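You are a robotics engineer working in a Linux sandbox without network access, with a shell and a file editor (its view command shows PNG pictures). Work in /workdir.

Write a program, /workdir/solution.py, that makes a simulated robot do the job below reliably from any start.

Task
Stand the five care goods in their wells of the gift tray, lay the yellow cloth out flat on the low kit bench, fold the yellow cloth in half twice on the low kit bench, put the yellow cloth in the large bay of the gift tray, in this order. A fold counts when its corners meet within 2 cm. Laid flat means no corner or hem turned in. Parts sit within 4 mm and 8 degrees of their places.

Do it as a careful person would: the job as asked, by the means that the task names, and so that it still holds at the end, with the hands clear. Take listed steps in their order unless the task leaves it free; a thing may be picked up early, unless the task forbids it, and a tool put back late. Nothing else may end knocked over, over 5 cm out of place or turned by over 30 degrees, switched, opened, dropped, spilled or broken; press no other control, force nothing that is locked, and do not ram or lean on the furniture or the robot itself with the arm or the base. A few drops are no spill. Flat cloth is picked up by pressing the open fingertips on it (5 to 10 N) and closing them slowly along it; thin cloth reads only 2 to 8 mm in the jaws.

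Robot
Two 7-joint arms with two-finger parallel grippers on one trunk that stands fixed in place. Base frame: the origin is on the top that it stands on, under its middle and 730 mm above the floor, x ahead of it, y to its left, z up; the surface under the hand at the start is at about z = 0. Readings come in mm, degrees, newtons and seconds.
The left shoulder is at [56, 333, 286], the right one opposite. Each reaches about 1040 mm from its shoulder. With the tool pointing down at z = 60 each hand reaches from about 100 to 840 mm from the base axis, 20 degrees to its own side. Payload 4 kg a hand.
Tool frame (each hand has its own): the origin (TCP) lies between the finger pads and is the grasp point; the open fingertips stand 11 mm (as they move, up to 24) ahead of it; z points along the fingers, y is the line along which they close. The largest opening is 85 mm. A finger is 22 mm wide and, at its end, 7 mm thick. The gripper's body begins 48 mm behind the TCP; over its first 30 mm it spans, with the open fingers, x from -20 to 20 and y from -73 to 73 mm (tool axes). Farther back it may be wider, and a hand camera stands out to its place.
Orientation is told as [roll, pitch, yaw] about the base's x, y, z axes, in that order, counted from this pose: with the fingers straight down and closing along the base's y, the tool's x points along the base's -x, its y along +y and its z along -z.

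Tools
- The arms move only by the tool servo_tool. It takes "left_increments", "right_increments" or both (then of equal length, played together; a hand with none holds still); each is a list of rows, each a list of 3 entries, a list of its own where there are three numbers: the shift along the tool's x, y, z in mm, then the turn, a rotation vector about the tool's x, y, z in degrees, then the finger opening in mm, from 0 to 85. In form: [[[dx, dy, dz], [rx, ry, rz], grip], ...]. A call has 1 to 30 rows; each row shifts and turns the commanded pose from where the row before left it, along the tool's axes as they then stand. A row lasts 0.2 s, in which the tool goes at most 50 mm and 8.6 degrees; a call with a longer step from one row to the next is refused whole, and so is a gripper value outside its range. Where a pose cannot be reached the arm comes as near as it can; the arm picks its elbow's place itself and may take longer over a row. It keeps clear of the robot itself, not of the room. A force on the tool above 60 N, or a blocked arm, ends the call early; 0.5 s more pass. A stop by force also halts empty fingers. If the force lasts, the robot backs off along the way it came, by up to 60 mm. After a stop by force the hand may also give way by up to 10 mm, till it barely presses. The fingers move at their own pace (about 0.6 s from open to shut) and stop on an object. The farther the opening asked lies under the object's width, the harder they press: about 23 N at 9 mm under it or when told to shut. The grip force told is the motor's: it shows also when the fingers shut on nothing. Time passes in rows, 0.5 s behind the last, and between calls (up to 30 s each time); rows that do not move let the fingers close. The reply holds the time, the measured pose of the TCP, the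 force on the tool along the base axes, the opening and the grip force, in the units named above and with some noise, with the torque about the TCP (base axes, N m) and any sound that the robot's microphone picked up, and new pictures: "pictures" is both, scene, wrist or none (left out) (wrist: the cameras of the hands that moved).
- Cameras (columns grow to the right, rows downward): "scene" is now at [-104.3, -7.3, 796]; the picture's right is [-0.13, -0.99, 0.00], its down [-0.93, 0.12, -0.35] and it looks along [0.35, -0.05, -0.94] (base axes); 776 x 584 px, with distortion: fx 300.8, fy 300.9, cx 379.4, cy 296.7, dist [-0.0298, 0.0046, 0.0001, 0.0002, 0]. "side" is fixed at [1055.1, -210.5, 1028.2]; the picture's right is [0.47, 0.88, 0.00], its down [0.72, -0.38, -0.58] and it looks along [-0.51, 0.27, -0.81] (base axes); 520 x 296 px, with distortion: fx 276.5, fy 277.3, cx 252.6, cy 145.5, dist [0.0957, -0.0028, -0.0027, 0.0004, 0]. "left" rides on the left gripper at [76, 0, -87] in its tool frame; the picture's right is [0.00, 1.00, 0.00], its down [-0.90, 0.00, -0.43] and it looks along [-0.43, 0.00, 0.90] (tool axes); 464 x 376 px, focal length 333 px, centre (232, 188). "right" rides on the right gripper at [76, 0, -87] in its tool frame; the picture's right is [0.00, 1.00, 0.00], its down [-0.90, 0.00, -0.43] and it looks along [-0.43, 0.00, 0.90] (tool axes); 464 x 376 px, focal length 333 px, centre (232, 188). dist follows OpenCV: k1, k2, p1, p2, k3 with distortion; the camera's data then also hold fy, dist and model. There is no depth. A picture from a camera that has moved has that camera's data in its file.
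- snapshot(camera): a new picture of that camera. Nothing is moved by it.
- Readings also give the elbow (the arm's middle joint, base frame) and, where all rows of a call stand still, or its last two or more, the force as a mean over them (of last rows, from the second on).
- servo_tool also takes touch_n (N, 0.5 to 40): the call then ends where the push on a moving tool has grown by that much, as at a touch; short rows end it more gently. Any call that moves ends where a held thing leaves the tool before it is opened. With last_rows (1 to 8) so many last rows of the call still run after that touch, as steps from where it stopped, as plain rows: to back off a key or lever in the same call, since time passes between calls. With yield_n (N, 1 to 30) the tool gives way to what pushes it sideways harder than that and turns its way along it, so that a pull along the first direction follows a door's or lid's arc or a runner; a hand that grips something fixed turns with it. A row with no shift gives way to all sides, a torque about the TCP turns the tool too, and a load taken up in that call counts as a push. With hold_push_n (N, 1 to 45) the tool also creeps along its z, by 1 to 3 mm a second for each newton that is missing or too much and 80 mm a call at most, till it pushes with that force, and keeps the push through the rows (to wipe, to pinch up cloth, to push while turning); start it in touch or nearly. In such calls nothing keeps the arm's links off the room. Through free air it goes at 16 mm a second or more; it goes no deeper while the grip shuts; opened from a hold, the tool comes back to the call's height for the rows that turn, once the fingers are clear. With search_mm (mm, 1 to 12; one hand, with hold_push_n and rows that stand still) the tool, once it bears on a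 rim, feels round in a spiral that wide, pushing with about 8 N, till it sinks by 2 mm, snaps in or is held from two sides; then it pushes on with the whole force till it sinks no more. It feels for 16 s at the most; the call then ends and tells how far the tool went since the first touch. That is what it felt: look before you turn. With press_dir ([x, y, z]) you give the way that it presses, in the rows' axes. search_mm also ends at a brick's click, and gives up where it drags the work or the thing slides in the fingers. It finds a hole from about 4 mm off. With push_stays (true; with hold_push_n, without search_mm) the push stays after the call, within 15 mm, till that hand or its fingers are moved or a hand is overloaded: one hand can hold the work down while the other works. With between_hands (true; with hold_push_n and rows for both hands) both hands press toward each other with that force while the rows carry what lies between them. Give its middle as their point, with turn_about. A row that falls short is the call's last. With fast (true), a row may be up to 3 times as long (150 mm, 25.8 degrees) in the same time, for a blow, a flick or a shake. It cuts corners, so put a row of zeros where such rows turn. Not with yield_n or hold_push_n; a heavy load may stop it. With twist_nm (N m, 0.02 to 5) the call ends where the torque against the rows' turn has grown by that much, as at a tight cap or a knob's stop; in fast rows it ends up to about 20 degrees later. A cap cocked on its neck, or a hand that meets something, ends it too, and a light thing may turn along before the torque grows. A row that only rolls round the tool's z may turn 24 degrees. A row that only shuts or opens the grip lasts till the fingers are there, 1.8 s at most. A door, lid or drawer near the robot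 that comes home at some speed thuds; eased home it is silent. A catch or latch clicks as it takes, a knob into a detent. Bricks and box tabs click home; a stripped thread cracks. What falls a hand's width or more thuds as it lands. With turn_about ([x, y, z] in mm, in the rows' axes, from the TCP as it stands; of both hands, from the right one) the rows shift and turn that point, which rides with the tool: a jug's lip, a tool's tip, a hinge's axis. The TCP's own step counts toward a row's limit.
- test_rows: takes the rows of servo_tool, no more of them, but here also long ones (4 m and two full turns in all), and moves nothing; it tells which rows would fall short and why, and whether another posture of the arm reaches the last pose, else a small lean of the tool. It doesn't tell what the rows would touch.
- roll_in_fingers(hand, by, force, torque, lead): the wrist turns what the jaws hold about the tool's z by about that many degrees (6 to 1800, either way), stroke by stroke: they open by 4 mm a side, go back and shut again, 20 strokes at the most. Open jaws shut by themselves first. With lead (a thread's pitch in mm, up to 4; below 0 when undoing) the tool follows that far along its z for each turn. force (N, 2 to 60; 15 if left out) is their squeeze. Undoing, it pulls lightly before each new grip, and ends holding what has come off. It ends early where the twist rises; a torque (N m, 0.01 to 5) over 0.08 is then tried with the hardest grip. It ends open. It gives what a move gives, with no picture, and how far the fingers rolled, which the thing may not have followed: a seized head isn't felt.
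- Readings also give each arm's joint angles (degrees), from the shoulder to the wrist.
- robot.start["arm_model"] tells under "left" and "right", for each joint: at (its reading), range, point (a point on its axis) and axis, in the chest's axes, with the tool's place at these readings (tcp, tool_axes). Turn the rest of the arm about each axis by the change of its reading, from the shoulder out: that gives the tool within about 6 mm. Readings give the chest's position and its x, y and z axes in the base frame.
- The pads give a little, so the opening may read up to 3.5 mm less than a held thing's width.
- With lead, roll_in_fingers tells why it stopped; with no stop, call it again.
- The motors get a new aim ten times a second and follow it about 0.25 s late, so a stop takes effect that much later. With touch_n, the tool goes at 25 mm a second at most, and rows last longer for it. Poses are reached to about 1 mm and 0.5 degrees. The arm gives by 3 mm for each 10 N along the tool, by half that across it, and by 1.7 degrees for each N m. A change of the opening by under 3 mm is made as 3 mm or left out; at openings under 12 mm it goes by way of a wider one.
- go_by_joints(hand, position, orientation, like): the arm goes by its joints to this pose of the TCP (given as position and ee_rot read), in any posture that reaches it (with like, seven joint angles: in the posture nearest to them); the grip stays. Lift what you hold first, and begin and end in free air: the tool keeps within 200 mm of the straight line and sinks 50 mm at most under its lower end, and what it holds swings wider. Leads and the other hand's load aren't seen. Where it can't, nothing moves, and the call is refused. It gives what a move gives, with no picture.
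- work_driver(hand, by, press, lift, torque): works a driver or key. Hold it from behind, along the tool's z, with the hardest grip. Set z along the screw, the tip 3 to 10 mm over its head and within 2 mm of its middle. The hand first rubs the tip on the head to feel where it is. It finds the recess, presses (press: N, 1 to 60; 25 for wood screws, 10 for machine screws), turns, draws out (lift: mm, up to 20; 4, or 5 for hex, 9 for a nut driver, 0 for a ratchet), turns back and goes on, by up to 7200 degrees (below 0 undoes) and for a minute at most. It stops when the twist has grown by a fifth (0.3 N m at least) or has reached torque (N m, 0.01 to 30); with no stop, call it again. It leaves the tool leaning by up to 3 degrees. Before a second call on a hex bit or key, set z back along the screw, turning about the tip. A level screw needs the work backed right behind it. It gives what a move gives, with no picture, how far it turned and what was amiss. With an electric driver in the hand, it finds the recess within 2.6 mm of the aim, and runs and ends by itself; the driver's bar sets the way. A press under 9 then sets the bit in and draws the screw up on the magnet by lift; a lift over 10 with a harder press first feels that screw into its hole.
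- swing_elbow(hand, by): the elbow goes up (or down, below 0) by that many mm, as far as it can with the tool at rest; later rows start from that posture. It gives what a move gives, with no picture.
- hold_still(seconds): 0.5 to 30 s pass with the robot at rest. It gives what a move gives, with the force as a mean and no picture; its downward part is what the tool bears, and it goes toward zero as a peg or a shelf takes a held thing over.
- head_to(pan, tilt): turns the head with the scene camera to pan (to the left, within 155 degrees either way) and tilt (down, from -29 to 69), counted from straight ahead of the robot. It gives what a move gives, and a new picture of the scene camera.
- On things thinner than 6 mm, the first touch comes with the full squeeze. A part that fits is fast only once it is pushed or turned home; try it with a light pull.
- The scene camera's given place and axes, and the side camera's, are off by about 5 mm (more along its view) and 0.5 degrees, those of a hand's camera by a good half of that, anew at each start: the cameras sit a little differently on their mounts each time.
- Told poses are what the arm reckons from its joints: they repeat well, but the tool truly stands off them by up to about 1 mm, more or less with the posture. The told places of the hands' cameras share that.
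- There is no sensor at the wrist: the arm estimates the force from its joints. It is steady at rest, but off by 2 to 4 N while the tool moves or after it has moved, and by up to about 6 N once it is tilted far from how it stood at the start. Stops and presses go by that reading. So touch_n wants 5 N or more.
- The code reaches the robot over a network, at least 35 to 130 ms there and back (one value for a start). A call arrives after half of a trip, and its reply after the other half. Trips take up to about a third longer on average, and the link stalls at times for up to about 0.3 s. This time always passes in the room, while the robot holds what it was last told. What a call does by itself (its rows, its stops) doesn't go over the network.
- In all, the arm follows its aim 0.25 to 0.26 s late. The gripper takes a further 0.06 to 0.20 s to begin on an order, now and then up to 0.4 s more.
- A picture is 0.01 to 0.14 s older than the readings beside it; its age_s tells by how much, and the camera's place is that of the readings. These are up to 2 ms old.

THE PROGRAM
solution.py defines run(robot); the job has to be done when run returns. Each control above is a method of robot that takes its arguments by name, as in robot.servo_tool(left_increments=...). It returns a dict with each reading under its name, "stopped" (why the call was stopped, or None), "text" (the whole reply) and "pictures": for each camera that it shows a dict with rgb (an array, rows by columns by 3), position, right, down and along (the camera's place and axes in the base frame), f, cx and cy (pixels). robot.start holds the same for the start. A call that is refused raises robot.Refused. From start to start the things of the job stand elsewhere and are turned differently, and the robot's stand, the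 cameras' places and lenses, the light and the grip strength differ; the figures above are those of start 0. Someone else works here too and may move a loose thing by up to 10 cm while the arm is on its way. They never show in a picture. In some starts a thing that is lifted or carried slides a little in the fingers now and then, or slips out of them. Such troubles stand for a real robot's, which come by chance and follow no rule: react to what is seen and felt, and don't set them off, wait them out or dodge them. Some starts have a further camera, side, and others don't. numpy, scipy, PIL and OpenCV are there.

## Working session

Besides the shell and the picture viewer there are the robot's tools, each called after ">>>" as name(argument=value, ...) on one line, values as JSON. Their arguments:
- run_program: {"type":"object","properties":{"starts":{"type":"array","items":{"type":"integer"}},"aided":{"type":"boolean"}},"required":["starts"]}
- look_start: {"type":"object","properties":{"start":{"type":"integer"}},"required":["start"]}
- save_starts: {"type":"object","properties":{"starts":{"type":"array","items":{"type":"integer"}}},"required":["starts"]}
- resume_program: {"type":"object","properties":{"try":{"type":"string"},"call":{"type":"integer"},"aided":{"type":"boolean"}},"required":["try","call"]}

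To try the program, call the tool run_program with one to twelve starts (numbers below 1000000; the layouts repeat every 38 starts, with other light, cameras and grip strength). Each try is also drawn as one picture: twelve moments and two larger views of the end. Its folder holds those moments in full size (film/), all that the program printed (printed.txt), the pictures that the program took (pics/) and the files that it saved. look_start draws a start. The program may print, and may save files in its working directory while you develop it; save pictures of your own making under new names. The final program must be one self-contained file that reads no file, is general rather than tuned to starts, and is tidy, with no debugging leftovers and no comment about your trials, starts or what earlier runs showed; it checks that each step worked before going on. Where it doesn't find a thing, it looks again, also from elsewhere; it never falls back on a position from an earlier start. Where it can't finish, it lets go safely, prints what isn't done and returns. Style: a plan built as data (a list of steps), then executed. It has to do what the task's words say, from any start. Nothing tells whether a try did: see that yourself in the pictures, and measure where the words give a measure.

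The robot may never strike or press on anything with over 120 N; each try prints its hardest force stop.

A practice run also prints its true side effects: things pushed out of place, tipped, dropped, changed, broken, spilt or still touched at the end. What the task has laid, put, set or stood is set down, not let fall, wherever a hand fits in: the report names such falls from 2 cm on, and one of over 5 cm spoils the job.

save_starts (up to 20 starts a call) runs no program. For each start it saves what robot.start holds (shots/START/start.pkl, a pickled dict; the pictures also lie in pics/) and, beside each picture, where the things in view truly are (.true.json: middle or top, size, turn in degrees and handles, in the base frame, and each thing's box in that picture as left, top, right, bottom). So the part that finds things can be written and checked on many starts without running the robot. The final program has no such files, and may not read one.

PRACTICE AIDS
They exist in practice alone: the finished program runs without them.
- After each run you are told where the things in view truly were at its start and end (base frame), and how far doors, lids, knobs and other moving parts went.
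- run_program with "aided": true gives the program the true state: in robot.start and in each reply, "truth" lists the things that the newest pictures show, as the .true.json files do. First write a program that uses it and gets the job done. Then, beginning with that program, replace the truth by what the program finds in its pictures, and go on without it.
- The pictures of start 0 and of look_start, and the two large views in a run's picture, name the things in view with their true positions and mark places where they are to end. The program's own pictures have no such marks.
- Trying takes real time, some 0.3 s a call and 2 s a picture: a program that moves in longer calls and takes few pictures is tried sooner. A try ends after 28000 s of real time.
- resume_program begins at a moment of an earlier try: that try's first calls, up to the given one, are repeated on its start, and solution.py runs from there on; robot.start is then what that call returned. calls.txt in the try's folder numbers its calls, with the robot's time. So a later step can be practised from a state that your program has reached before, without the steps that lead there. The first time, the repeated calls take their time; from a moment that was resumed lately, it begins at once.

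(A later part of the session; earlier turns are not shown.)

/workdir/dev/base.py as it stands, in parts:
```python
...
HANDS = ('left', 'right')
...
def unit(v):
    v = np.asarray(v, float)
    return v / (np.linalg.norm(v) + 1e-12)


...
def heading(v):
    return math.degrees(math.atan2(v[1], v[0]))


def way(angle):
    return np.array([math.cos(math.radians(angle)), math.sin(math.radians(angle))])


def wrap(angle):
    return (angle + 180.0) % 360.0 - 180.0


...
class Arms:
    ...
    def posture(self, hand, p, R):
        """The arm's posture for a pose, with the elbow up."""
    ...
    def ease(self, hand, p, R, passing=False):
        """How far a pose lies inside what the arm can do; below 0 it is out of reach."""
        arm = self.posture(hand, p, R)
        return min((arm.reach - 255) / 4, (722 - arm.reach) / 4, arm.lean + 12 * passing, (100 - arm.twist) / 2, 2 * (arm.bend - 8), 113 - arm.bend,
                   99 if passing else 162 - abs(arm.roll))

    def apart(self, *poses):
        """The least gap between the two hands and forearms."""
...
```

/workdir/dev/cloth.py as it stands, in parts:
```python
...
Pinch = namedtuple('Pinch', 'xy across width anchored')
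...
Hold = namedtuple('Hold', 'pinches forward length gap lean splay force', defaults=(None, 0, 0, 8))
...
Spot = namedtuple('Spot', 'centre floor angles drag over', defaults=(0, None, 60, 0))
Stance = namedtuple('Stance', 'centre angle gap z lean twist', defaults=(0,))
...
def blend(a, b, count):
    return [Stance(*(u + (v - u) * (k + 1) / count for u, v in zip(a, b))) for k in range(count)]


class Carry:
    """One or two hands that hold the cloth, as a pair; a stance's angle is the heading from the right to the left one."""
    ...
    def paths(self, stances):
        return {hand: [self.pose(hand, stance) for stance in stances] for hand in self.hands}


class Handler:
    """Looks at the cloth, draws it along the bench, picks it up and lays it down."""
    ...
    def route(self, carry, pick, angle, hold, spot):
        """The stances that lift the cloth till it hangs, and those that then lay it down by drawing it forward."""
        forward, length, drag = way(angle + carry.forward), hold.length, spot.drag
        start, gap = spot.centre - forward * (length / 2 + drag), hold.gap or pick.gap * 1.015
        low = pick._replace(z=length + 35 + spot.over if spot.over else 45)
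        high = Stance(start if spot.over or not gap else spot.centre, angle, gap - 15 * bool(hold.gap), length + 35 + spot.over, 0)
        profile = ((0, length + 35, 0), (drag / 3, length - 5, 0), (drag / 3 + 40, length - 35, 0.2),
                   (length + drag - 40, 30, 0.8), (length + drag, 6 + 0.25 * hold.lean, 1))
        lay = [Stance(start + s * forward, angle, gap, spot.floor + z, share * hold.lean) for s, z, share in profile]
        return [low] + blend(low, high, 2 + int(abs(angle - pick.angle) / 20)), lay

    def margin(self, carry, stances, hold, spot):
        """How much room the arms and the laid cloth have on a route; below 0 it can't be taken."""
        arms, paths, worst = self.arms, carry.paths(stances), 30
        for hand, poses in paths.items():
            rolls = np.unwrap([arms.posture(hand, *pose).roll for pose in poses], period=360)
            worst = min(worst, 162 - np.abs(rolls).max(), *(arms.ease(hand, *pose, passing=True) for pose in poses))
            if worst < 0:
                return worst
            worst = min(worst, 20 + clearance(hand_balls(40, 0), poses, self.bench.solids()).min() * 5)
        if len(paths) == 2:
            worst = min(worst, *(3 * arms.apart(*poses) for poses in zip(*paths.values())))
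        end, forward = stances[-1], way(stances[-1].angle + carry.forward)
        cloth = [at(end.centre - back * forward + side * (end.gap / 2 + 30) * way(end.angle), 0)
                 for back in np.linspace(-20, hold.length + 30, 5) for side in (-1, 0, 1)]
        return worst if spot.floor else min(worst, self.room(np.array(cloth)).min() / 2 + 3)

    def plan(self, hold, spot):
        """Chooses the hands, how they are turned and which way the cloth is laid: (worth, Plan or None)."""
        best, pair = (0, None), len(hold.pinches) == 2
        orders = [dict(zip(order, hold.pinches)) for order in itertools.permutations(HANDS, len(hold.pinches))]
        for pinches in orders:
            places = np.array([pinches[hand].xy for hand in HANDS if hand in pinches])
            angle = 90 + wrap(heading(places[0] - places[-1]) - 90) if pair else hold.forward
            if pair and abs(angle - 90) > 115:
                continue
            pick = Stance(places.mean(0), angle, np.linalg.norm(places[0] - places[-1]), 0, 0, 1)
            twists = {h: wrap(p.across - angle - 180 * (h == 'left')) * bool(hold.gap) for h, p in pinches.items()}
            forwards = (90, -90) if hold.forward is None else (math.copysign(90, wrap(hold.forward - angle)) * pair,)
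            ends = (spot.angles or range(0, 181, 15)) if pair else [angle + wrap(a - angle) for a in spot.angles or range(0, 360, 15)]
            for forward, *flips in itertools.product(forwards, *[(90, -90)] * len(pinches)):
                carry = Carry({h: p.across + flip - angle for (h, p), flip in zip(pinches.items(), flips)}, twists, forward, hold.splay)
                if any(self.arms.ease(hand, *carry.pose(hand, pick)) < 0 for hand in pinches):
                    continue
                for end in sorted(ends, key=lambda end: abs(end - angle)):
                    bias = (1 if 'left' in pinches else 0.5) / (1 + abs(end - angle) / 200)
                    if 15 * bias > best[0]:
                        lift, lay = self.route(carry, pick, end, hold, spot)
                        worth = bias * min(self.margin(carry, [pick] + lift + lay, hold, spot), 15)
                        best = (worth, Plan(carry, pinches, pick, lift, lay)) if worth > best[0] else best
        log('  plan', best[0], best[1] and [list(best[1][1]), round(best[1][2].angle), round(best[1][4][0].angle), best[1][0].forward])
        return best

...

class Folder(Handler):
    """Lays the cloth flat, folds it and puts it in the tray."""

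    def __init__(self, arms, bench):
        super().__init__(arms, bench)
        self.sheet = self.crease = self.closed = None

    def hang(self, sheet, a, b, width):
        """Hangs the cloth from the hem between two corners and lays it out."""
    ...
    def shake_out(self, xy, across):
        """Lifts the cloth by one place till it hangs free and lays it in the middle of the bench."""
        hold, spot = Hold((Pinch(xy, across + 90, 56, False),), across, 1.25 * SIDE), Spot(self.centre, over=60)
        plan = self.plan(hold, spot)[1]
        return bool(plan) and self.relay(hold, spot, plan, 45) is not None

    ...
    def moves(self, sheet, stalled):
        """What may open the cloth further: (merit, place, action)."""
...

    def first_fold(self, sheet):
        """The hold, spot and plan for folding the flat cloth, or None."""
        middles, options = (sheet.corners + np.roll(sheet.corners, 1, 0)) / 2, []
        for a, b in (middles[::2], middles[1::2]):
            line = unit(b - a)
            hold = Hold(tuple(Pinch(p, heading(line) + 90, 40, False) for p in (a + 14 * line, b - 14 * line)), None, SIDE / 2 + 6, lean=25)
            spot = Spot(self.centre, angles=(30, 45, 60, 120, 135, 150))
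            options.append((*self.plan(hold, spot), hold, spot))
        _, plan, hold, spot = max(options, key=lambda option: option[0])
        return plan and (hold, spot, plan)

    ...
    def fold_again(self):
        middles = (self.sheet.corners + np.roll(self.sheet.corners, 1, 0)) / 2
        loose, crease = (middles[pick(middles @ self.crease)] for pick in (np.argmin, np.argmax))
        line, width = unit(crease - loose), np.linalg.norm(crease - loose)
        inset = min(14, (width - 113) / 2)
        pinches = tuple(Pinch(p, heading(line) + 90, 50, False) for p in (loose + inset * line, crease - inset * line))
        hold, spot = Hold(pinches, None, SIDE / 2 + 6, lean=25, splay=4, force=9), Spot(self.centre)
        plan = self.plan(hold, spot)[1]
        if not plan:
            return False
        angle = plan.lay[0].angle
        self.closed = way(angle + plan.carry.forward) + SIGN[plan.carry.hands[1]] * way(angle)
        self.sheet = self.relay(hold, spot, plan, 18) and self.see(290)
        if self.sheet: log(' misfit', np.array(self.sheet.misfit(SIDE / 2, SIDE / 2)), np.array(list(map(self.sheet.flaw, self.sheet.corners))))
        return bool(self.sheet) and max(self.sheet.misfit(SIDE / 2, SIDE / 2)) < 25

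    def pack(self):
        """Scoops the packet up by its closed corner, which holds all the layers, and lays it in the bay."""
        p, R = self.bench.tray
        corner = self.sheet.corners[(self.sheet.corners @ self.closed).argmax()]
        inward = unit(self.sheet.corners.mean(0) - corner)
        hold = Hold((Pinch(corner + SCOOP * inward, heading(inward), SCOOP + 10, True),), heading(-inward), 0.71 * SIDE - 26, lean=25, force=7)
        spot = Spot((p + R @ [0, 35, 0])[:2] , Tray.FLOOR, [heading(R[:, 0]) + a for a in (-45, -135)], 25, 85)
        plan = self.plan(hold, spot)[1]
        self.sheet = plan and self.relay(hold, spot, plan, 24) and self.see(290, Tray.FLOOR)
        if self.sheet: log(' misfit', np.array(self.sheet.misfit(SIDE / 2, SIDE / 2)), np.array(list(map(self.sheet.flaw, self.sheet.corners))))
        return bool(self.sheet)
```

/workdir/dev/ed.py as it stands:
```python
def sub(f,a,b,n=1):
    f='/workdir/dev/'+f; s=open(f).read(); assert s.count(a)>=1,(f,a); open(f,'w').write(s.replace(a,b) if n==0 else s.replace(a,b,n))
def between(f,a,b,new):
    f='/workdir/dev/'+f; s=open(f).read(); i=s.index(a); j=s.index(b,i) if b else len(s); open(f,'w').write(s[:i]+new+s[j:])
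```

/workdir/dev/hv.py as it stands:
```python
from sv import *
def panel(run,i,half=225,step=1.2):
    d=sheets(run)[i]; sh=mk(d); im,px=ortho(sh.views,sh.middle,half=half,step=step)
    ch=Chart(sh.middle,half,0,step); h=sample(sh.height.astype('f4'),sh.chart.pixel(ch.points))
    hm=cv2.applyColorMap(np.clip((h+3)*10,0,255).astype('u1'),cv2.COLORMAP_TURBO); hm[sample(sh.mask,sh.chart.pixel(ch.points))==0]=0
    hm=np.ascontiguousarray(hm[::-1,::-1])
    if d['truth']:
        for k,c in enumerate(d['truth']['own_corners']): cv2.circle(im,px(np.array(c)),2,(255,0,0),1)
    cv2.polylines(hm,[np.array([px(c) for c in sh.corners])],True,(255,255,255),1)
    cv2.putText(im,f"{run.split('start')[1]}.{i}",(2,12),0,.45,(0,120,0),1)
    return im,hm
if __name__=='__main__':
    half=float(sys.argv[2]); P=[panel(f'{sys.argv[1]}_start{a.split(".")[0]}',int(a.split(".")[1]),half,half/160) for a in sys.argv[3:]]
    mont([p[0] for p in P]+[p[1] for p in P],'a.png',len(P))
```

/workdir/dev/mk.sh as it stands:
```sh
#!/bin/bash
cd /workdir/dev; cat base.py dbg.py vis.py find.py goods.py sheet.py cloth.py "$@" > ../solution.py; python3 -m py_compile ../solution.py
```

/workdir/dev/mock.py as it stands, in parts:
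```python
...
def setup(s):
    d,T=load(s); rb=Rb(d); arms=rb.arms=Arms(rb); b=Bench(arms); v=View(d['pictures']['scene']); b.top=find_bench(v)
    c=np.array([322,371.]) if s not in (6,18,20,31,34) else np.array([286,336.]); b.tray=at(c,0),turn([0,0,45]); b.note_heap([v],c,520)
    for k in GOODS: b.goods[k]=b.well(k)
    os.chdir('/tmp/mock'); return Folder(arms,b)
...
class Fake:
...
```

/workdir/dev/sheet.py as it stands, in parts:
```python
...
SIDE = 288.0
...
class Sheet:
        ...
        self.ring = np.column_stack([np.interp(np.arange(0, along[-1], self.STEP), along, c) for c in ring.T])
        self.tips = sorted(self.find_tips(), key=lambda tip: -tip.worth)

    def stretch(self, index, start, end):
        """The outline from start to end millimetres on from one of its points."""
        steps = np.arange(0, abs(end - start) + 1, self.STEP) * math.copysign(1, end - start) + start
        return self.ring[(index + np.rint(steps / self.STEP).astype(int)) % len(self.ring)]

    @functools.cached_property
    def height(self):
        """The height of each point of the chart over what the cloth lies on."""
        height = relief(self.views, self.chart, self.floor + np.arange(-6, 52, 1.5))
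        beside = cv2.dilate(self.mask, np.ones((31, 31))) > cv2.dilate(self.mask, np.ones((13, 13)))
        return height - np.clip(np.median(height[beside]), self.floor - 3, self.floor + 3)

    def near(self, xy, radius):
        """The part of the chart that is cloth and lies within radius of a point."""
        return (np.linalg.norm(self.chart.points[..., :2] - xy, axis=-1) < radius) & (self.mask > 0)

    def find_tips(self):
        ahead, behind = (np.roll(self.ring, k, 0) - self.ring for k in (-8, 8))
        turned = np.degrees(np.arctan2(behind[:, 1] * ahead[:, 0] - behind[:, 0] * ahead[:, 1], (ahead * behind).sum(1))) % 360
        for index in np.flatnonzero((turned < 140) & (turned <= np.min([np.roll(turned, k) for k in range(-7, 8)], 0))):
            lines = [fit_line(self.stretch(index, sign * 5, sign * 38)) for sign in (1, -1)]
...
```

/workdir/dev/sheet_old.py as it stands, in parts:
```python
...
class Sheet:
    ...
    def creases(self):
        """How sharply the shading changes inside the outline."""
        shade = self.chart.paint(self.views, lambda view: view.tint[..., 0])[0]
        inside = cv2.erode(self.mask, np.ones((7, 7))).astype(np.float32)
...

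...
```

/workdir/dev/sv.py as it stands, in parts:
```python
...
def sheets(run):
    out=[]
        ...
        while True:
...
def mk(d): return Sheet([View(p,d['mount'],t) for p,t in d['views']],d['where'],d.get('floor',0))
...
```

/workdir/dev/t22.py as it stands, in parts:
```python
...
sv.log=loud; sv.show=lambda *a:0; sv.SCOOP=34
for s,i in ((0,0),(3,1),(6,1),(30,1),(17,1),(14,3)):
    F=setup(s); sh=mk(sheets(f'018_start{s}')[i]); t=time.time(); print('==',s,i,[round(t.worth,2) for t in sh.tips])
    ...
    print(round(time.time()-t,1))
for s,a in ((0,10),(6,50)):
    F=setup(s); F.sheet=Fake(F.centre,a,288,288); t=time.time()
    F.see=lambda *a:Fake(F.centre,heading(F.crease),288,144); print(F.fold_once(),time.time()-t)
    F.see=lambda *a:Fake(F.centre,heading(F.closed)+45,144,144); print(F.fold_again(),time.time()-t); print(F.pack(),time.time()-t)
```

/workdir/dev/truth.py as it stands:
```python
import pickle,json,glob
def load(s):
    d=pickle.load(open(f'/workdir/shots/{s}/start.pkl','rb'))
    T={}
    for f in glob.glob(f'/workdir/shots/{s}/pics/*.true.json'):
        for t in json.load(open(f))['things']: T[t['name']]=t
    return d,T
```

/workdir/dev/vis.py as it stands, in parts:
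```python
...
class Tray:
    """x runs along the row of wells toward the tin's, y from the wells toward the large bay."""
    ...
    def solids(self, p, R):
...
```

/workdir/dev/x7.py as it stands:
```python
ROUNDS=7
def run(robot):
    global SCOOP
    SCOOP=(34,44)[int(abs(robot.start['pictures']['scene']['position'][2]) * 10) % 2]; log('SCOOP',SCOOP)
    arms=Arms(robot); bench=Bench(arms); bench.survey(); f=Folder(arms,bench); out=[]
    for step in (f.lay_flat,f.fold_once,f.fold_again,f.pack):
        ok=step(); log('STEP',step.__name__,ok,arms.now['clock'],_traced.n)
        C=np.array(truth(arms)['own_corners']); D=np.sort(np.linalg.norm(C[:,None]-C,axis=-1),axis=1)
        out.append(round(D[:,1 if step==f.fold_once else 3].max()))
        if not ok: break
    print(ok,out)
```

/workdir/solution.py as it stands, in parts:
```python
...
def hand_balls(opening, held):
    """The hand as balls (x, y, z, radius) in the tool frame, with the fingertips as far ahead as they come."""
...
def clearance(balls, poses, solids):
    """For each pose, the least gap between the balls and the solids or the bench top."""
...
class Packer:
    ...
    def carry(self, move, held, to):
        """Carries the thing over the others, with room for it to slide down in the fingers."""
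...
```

```bash
cd /workdir/dev; export OMP_NUM_THREADS=1 OPENBLAS_NUM_THREADS=1; cat > t23.py <<'E'
from mock import *
sv.log=loud; sv.show=lambda *a:0; sv.SCOOP=34
om=Handler.margin
def margin(self,carry,stances,hold,spot):
    m=om(self,carry,stances,hold,spot); P=carry.paths(stances); a=self.arms
    if stances[-1].angle%45==0: print('  m',round(m),round(stances[0].angle),round(stances[0].gap),stances[-1].angle,carry.forward,{h:(round(carry.yaws[h]),round(carry.twists[h]),round(min(a.ease(h,*p,passing=True) for p in P[h])),np.unwrap([a.posture(h,*p).roll for p in P[h]],period=360)[[0,-1]].round().tolist()) for h in P},round(min(a.apart(*p) for p in zip(*P.values()))))
    return m
Handler.margin=margin
F=setup(17); sh=mk(sheets(f'018_start17')[1])
print(sorted(F.moves(sh,0),key=lambda m:-m[0])[1][2]())
F=setup(0); F.crease=way(30); F.sheet=Fake(F.centre,30,288,144); F.fold_again()
E
python3 t23.py 2>&1 | cut -c1-170 | grep -v pair | head -50
```

```text
  m -249 31 170 45 -90.0 {'right': (90, 0, 14, [90.0, 64.0]), 'left': (-245, 25, 13, [-11.0, 7.0])} -83
  m -81 31 170 0 -90.0 {'right': (90, 0, 8, [90.0, 123.0]), 'left': (-245, 25, 11, [-11.0, 40.0])} -27
  m -299 31 170 90 -90.0 {'right': (90, 0, 2, [90.0, 22.0]), 'left': (-245, 25, 12, [-11.0, -30.0])} -100
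  m -273 31 170 135 -90.0 {'right': (90, 0, 8, [90.0, -13.0]), 'left': (-245, 25, 26, [-11.0, -74.0])} -91
  m -299 31 170 180 -90.0 {'right': (90, 0, 14, [90.0, -45.0]), 'left': (-245, 25, 1, [-11.0, -135.0])} -100
  m -249 31 170 45 -90.0 {'right': (-90, 0, 14, [-90.0, -116.0]), 'left': (-245, 25, 13, [-11.0, 7.0])} -83
  m -81 31 170 0 -90.0 {'right': (-90, 0, 8, [-90.0, -57.0]), 'left': (-245, 25, 11, [-11.0, 40.0])} -27
  m -299 31 170 90 -90.0 {'right': (-90, 0, 2, [-90.0, -158.0]), 'left': (-245, 25, 12, [-11.0, -30.0])} -100
  m -46 31 170 135 -90.0 {'right': (-90, 0, 8, [-90.0, -193.0]), 'left': (-245, 25, 26, [-11.0, -74.0])} -91
  m -96 31 170 180 -90.0 {'right': (-90, 0, 14, [-90.0, -225.0]), 'left': (-245, 25, 1, [-11.0, -135.0])} -100
  plan 0 None
False
  m -26 30 116 45 90 {'right': (180, 0, 16, [17.0, 63.0]), 'left': (180, 0, -26, [-66.0, 72.0])} -59
  m -66 30 116 0 90 {'right': (180, 0, 16, [17.0, 72.0]), 'left': (180, 0, 4, [-66.0, 21.0])} -22
  m -16 30 116 90 90 {'right': (180, 0, -16, [17.0, 103.0]), 'left': (180, 0, 4, [-66.0, -248.0])} -91
  m -100 30 116 135 90 {'right': (180, 0, -22, [17.0, -262.0]), 'left': (180, 0, 34, [-66.0, -233.0])} -84
  m -52 30 116 180 90 {'right': (180, 0, 16, [17.0, -214.0]), 'left': (180, 0, 18, [-66.0, -251.0])} -92
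  m -90 30 116 45 90 {'right': (180, 0, 16, [17.0, 63.0]), 'left': (0, 0, -26, [114.0, 252.0])} -59
  m -39 30 116 0 90 {'right': (180, 0, 16, [17.0, 72.0]), 'left': (0, 0, 4, [114.0, 201.0])} -23
  m -16 30 116 90 90 {'right': (180, 0, -16, [17.0, 103.0]), 'left': (0, 0, 4, [114.0, -68.0])} -91
  m -100 30 116 135 90 {'right': (180, 0, -22, [17.0, -262.0]), 'left': (0, 0, 34, [114.0, -53.0])} -84
  m -52 30 116 180 90 {'right': (180, 0, 16, [17.0, -214.0]), 'left': (0, 0, 18, [114.0, -71.0])} -92
  m -1 30 116 45 -90 {'right': (180, 0, 16, [17.0, -63.0]), 'left': (180, 0, -1, [-66.0, -87.0])} -59
  m -6 30 116 0 -90 {'right': (180, 0, -6, [17.0, -95.0]), 'left': (180, 0, -2, [-66.0, -55.0])} -9
  m -291 30 116 90 -90 {'right': (180, 0, 16, [17.0, -76.0]), 'left': (180, 0, 24, [-66.0, -113.0])} -97
  m -41 30 116 135 -90 {'right': (180, 0, 16, [17.0, -99.0]), 'left': (180, 0, 32, [-66.0, -128.0])} -84
  m -83 30 116 180 -90 {'right': (180, 0, 16, [17.0, -124.0]), 'left': (180, 0, -7, [-66.0, -102.0])} -92
  m -1 30 116 45 -90 {'right': (180, 0, 16, [17.0, -63.0]), 'left': (0, 0, -1, [114.0, 93.0])} -59
  m -6 30 116 0 -90 {'right': (180, 0, -6, [17.0, -95.0]), 'left': (0, 0, -2, [114.0, 125.0])} -23
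  m -291 30 116 90 -90 {'right': (180, 0, 16, [17.0, -76.0]), 'left': (0, 0, 24, [114.0, 67.0])} -97
  m -253 30 116 135 -90 {'right': (180, 0, 16, [17.0, -99.0]), 'left': (0, 0, 32, [114.0, 52.0])} -84
  m -7 30 116 180 -90 {'right': (180, 0, 16, [17.0, -124.0]), 'left': (0, 0, -7, [114.0, 78.0])} -92
  plan 0 None
```

```bash
cd /workdir/dev; export OMP_NUM_THREADS=1 OPENBLAS_NUM_THREADS=1; python3 - <<'E'
from ed import *
sub('cloth.py',"for poses in zip(*paths.values())))","for poses in zip(paths['left'], paths['right'])))")
sub('t22.py',"((0,0),(3,1),(6,1),(30,1),(17,1),(14,3))","((30,1),(17,1),(5,1))")
sub('t22.py',"((0,10),(6,50))","((0,10),(6,50),(0,35),(6,85))")
E
./mk.sh x7.py; python3 t22.py 2>&1 | cut -c1-150 | grep -v "pair\|misfit\|HOLD\|plan \['"
```

```text
== 30 1 [0.97, 0.86, 0.74, 0.0]
hang 1.39 [ 348. -148.]
  plan 13.9 [['right', 'left'], 135, 150, -90.0]
0.1
== 17 1 [0.95, 0.67, 0.39, 0.09]
hang 1.28 [475.  17.]
  plan 0 None
hang 0.68 [ 407. -128.]
  plan 13.5 [['right', 'left'], 31, 30, -90.0]
0.2
== 5 1 [0.93, 0.9, 0.0, 0.0, 0.0]
hang 0.96 [398. -54.]
  plan 14.3 [['right', 'left'], 160, 150, -90.0]
0.2
  plan 11.1 [['right', 'left'], 190, 120, -90]
  plan 13.6 [['left', 'right'], 100, 120, -90]
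True 0.302227258682251
  plan 0 None
False 0.47179746627807617
Traceback (most recent call last):
  File "/workdir/dev/t22.py", line 12, in <module>
    F.see=lambda *a:Fake(F.centre,heading(F.closed)+45,144,144); print(F.fold_again(),time.time()-t); print(F.pack(),time.time()-t)
                                                                                                            ~~~~~~^^
  File "<string>", line 1665, in pack
ValueError: matmul: Input operand 1 does not have enough dimensions (has 0, gufunc core with signature (n?,k),(k,m?)->(n?,m?) requires 1)
```

```bash
cd /workdir/dev; export OMP_NUM_THREADS=1 OPENBLAS_NUM_THREADS=1; cat > t23.py <<'E'
from mock import *
sv.show=lambda *a:0; sv.SCOOP=34
om=Handler.margin
F=setup(0); a=F.arms; print(F.centre)
for ang in range(-15,196,15):
    row=[]
    for fw in (90,-90):
        carry=Carry({'left':180,'right':0},dict.fromkeys(HANDS,0),fw,4)
        hold=Hold((),None,150,None,25,4); pick=Stance(F.centre,ang,116,0,0,1)
        lift,lay=F.route(carry,pick,ang,hold,Spot(F.centre))
        for S in ([pick],[pick]+lift+lay):
            P=carry.paths(S); row+=[[round(min(a.ease(h,*p,passing=True) for p in P[h])) for h in HANDS]+[round(max(abs(a.posture(h,*p).roll) for p in P[h])) for h in HANDS]+[round(min(a.apart(*p) for p in zip(*P.values())))]]
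    print(ang,row[0],row[1],row[3])
E
python3 t23.py
```

```text
[390. -50.]
-15 [36, 31, 28, 106, 7] [7, 15, 40, 123, -19] [3, -24, 47, 112, -43]
0 [39, 25, 40, 123, 26] [4, 17, 51, 147, 7] [-2, -6, 55, 129, -7]
15 [43, 20, 53, 142, 27] [4, 20, 63, 169, 27] [-4, 13, 65, 147, 21]
30 [47, 16, 66, 163, 27] [-3, 16, 74, 174, 27] [-4, 16, 76, 166, 27]
45 [47, 16, 80, 174, 27] [-26, 16, 85, 175, 27] [-1, 16, 87, 177, 27]
60 [47, 18, 95, 152, 27] [-35, 18, 179, 156, 27] [5, 18, 101, 179, 27]
75 [47, 22, 110, 131, 27] [-17, 4, 156, 137, 27] [13, 18, 123, 158, 27]
90 [44, 28, 127, 114, 27] [4, -16, 152, 119, 27] [24, 16, 145, 134, 27]
105 [39, 35, 145, 98, 27] [19, -31, 148, 103, 27] [29, 15, 166, 110, 27]
120 [36, 43, 165, 83, 27] [29, -36, 166, 89, 27] [33, 17, 178, 90, 27]
135 [35, 46, 175, 70, 27] [34, -22, 177, 82, 27] [32, 16, 175, 81, 27]
150 [37, 47, 155, 57, 27] [31, -2, 176, 67, 27] [24, 15, 157, 72, 27]
165 [41, 48, 136, 44, 27] [27, 16, 155, 56, 21] [12, 16, 150, 64, 8]
180 [47, 48, 118, 32, 27] [18, 23, 133, 45, 1] [-7, 19, 154, 56, -22]
195 [47, 49, 102, 20, 17] [9, 26, 111, 34, -28] [-27, 25, 160, 49, -47]
```

```bash
cd /workdir/dev; export OMP_NUM_THREADS=1 OPENBLAS_NUM_THREADS=1; python3 - <<'E'
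from ed import *
sub('cloth.py',"spot = Spot(self.centre, angles=(30, 45, 60, 120, 135, 150))","spot = Spot(self.centre, angles=self.fold_angles)")
sub('cloth.py','''    def first_fold(self, sheet):''','''    @functools.cached_property
    def fold_angles(self):
        """The headings of the first crease that let both hands make the second one."""
        ends = {a: SIDE / 4 * way(a + 90) for a in range(0, 181, 15)}
        worths = {a: self.plan(second_fold(self.centre - end, self.centre + end), Spot(self.centre))[0] for a, end in ends.items()}
        return [a for a in worths if worths[a] >= 0.8 * max(worths.values())]

    def first_fold(self, sheet):''')
between('cloth.py',"        line, width = unit(crease - loose)","        plan = self.plan(hold, spot)[1]\n        if not plan","        hold, spot = second_fold(loose, crease), Spot(self.centre)\n")
sub('cloth.py','''class Folder(Handler):''','''def second_fold(loose, crease):
    """The hold across the middle of the halved cloth; the hands stand back to back, as near as they can."""
    line, inset = unit(crease - loose), min(14, (np.linalg.norm(crease - loose) - 113) / 2)
    pinches = tuple(Pinch(p, heading(line) + 90, 50, False) for p in (loose + inset * line, crease - inset * line))
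    return Hold(pinches, None, SIDE / 2 + 6, lean=25, splay=4, force=9)


class Folder(Handler):''')
sub('t22.py',"((30,1),(17,1),(5,1))","()")
sub('t22.py',"    F.see=lambda *a:Fake(F.centre,heading(F.crease)","    sv.log=lambda *a:0; print(F.fold_angles); sv.log=loud\n    F.see=lambda *a:Fake(F.centre,heading(F.crease)")
E
./mk.sh x7.py; python3 t22.py 2>&1 | cut -c1-150 | grep -v "pair\|misfit\|HOLD\|plan \['"
```

```text
[0, 15, 165, 180]
  plan 14.1 [['right', 'left'], 190, 180, 90]
  plan 11.3 [['left', 'right'], 100, 165, 90]
True 4.210680246353149
  plan 15.0 [['left', 'right'], 90, 90, -90]
True 4.477680683135986
  plan 3.0 [['left'], -45, -90, 0.0]
True 4.5174431800842285
[0, 15, 165, 180]
  plan 4.6 [['left', 'right'], 50, 165, -90]
  plan 11.9 [['left', 'right'], 140, 165, 90]
True 4.22406005859375
  plan 14.0 [['left', 'right'], 75, 90, -90]
True 4.514737844467163
  plan 0 None
False 4.523074626922607
[0, 15, 165, 180]
  plan 5.0 [['left', 'right'], 35, 165, -90]
  plan 12.5 [['left', 'right'], 125, 165, 90]
True 4.069652557373047
  plan 14.0 [['left', 'right'], 75, 90, -90]
True 4.350114583969116
  plan 3.0 [['left'], -45, -90, 0.0]
True 4.389075756072998
[0, 15, 165, 180]
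  plan 9.6 [['left', 'right'], 85, 165, 90]
  plan 12.8 [['left', 'right'], 175, 180, 90]
True 4.244964599609375
  plan 15.0 [['left', 'right'], 90, 90, -90]
True 4.518083333969116
  plan 0 None
False 4.526431322097778
```

```bash
cd /workdir/dev; export OMP_NUM_THREADS=1 OPENBLAS_NUM_THREADS=1; cat > t23.py <<'E'
from mock import *
for s in (0,6):
  F=setup(s); a=F.arms; p,R=F.bench.tray
  for ang in (0,-90,90,180):
    for flip in (0,180):
        carry=Carry({'left':flip},{'left':0},0,0)
        hold=Hold((),None,178,None,25,0); pick=Stance(F.centre,ang,0,0,0,1)
        lift,lay=F.route(carry,pick,ang,hold,Spot((p+R@[0,35,0])[:2],8,None,25,75))
        P=carry.paths(lift[-1:]+lay)['left']; Q=[a.posture('left',*q) for q in P]
        print(s,ang,flip,[round(a.ease('left',*q,passing=True)) for q in P],'lean',round(min(q.lean for q in Q)),'bend',round(max(q.bend for q in Q)),'reach',round(min(q.reach for q in Q)),'tw',round(max(q.twist for q in Q)),'roll',[round(q.roll) for q in Q[::2]+Q[-1:]],round(clearance(hand_balls(40,0),P,F.bench.solids()).min()))
E
python3 t23.py; python3 -c "
from truth import load
d,T=load(0); print(d['arm_model']['left']['range'])"
```

```text
0 0 0 [-12, -8, -3, 9, 40, 48] lean -24 bend 81 reach 274 tw 4 roll [-154, -155, -174, -175] 4
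0 0 180 [-12, -8, -3, 9, 40, 48] lean -24 bend 81 reach 274 tw 4 roll [26, 25, 6, 5] 4
0 -90 0 [12, 15, 18, 17, 4, 10] lean 0 bend 74 reach 270 tw 44 roll [-54, -55, -155, -164] 7
0 -90 180 [12, 15, 18, 17, 4, 10] lean 0 bend 74 reach 270 tw 44 roll [126, 125, 25, 16] 7
0 90 0 [4, 8, 12, 15, 21, 32] lean -8 bend 75 reach 313 tw 24 roll [78, 80, 155, 160] 7
0 90 180 [4, 8, 12, 15, 21, 32] lean -8 bend 75 reach 313 tw 24 roll [-102, -100, -25, -20] 7
0 180 0 [20, 23, 25, 20, -34, -45] lean 8 bend 75 reach 74 tw 161 roll [10, 10, -157, -113] 7
0 180 180 [20, 23, 25, 20, -34, -45] lean 8 bend 75 reach 74 tw 161 roll [-170, -170, 23, 67] 7
6 0 0 [-20, -17, -12, 1, 29, 45] lean -32 bend 86 reach 250 tw 2 roll [-164, -165, -178, -178] 4
6 0 180 [-20, -17, -12, 1, 29, 45] lean -32 bend 86 reach 250 tw 2 roll [16, 15, 2, 2] 4
6 -90 0 [4, 8, 11, 9, 0, 9] lean -8 bend 75 reach 253 tw 39 roll [-55, -57, -162, -168] 7
6 -90 180 [4, 8, 11, 9, 0, 9] lean -8 bend 75 reach 253 tw 39 roll [125, 123, 18, 12] 7
6 90 0 [0, 4, 8, 7, 7, 18] lean -12 bend 76 reach 283 tw 29 roll [66, 68, 160, 165] 7
6 90 180 [0, 4, 8, 7, 7, 18] lean -12 bend 76 reach 283 tw 29 roll [-114, -112, -20, -15] 7
6 180 0 [14, 18, 20, 14, -44, -51] lean 2 bend 74 reach 52 tw 106 roll [5, 5, -157, -70] 7
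6 180 180 [14, 18, 20, 14, -44, -51] lean 2 bend 74 reach 52 tw 106 roll [-175, -175, 23, 110] 7
[[-175.0, 175.0], [-126.0, 126.0], [-175.0, 175.0], [2.0, 145.0], [-175.0, 175.0], [-117.0, 117.0], [-175.0, 175.0]]
```

```bash
cd /workdir/dev; export OMP_NUM_THREADS=1 OPENBLAS_NUM_THREADS=1; python3 - <<'E'
from ed import *
between('cloth.py',"        high = Stance(start if","    def margin",'''        profile = ((0, length + 35, 0), (drag / 3, length - 5, 0), (drag / 3 + 40, length - 35, 0.2),
                   (length + drag - 40, 30, 0.8), (length + drag, 6 + 0.25 * hold.lean, 1))
        lay = [Stance(start + s * forward, angle, gap, spot.floor + z, hold.lean * (1 if spot.floor else share)) for s, z, share in profile]
        high = lay[0]._replace(centre=start if spot.over or not gap else spot.centre, gap=gap - 15 * bool(hold.gap), z=length + 35 + spot.over)
        return [low] + blend(low, high, 2 + int(abs(angle - pick.angle) / 20)), lay

''')
sub('cloth.py',"(p + R @ [0, 35, 0])[:2] , Tray.FLOOR, [heading(R[:, 0]) + a for a in (-45, -135)], 25, 85)","(p + R @ [0, 35, 0])[:2], Tray.FLOOR, [heading(R[:, 0]) + a for a in (-45, -135)], 25, 80)")
sub('cloth.py',"[angle + wrap(a - angle) for a in spot.angles or range(0, 360, 15)]","[a + k for a in spot.angles or range(0, 360, 15) for k in (-360, 0, 360) if abs(a + k - angle) < 270]")
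sub('t22.py',"print(F.pack(),time.time()-t)","S=F.sheet; c0=F.closed\n    for k in range(4): F.sheet=S; F.closed=way(heading(c0)+90*k); F.pack()")
sub('t22.py',"((0,10),(6,50),(0,35),(6,85))","((0,10),(6,50))")
E
./mk.sh x7.py; python3 t22.py 2>&1 | cut -c1-150 | grep -v "pair\|misfit\|HOLD\|plan \['"
```

```text
[0, 15, 165, 180]
  plan 14.1 [['right', 'left'], 190, 180, 90]
  plan 11.3 [['left', 'right'], 100, 165, 90]
True 4.28784704208374
  plan 15.0 [['left', 'right'], 90, 90, -90]
True 4.563858270645142
  plan 7.7 [['left'], -45, 0, 0.0]
  plan 7.7 [['left'], 45, 0, 0.0]
  plan 3.1 [['left'], 135, 360, 0.0]
  plan 4.8 [['left'], -135, 0, 0.0]
[0, 15, 165, 180]
  plan 4.6 [['left', 'right'], 50, 165, -90]
  plan 11.9 [['left', 'right'], 140, 165, 90]
True 4.358266115188599
  plan 14.0 [['left', 'right'], 75, 90, -90]
True 4.6595330238342285
  plan 2.5 [['left'], -45, 0, 0.0]
  plan 2.5 [['left'], 45, 0, 0.0]
  plan 1.4 [['left'], 135, 360, 0.0]
  plan 1.8 [['left'], -135, 0, 0.0]
```

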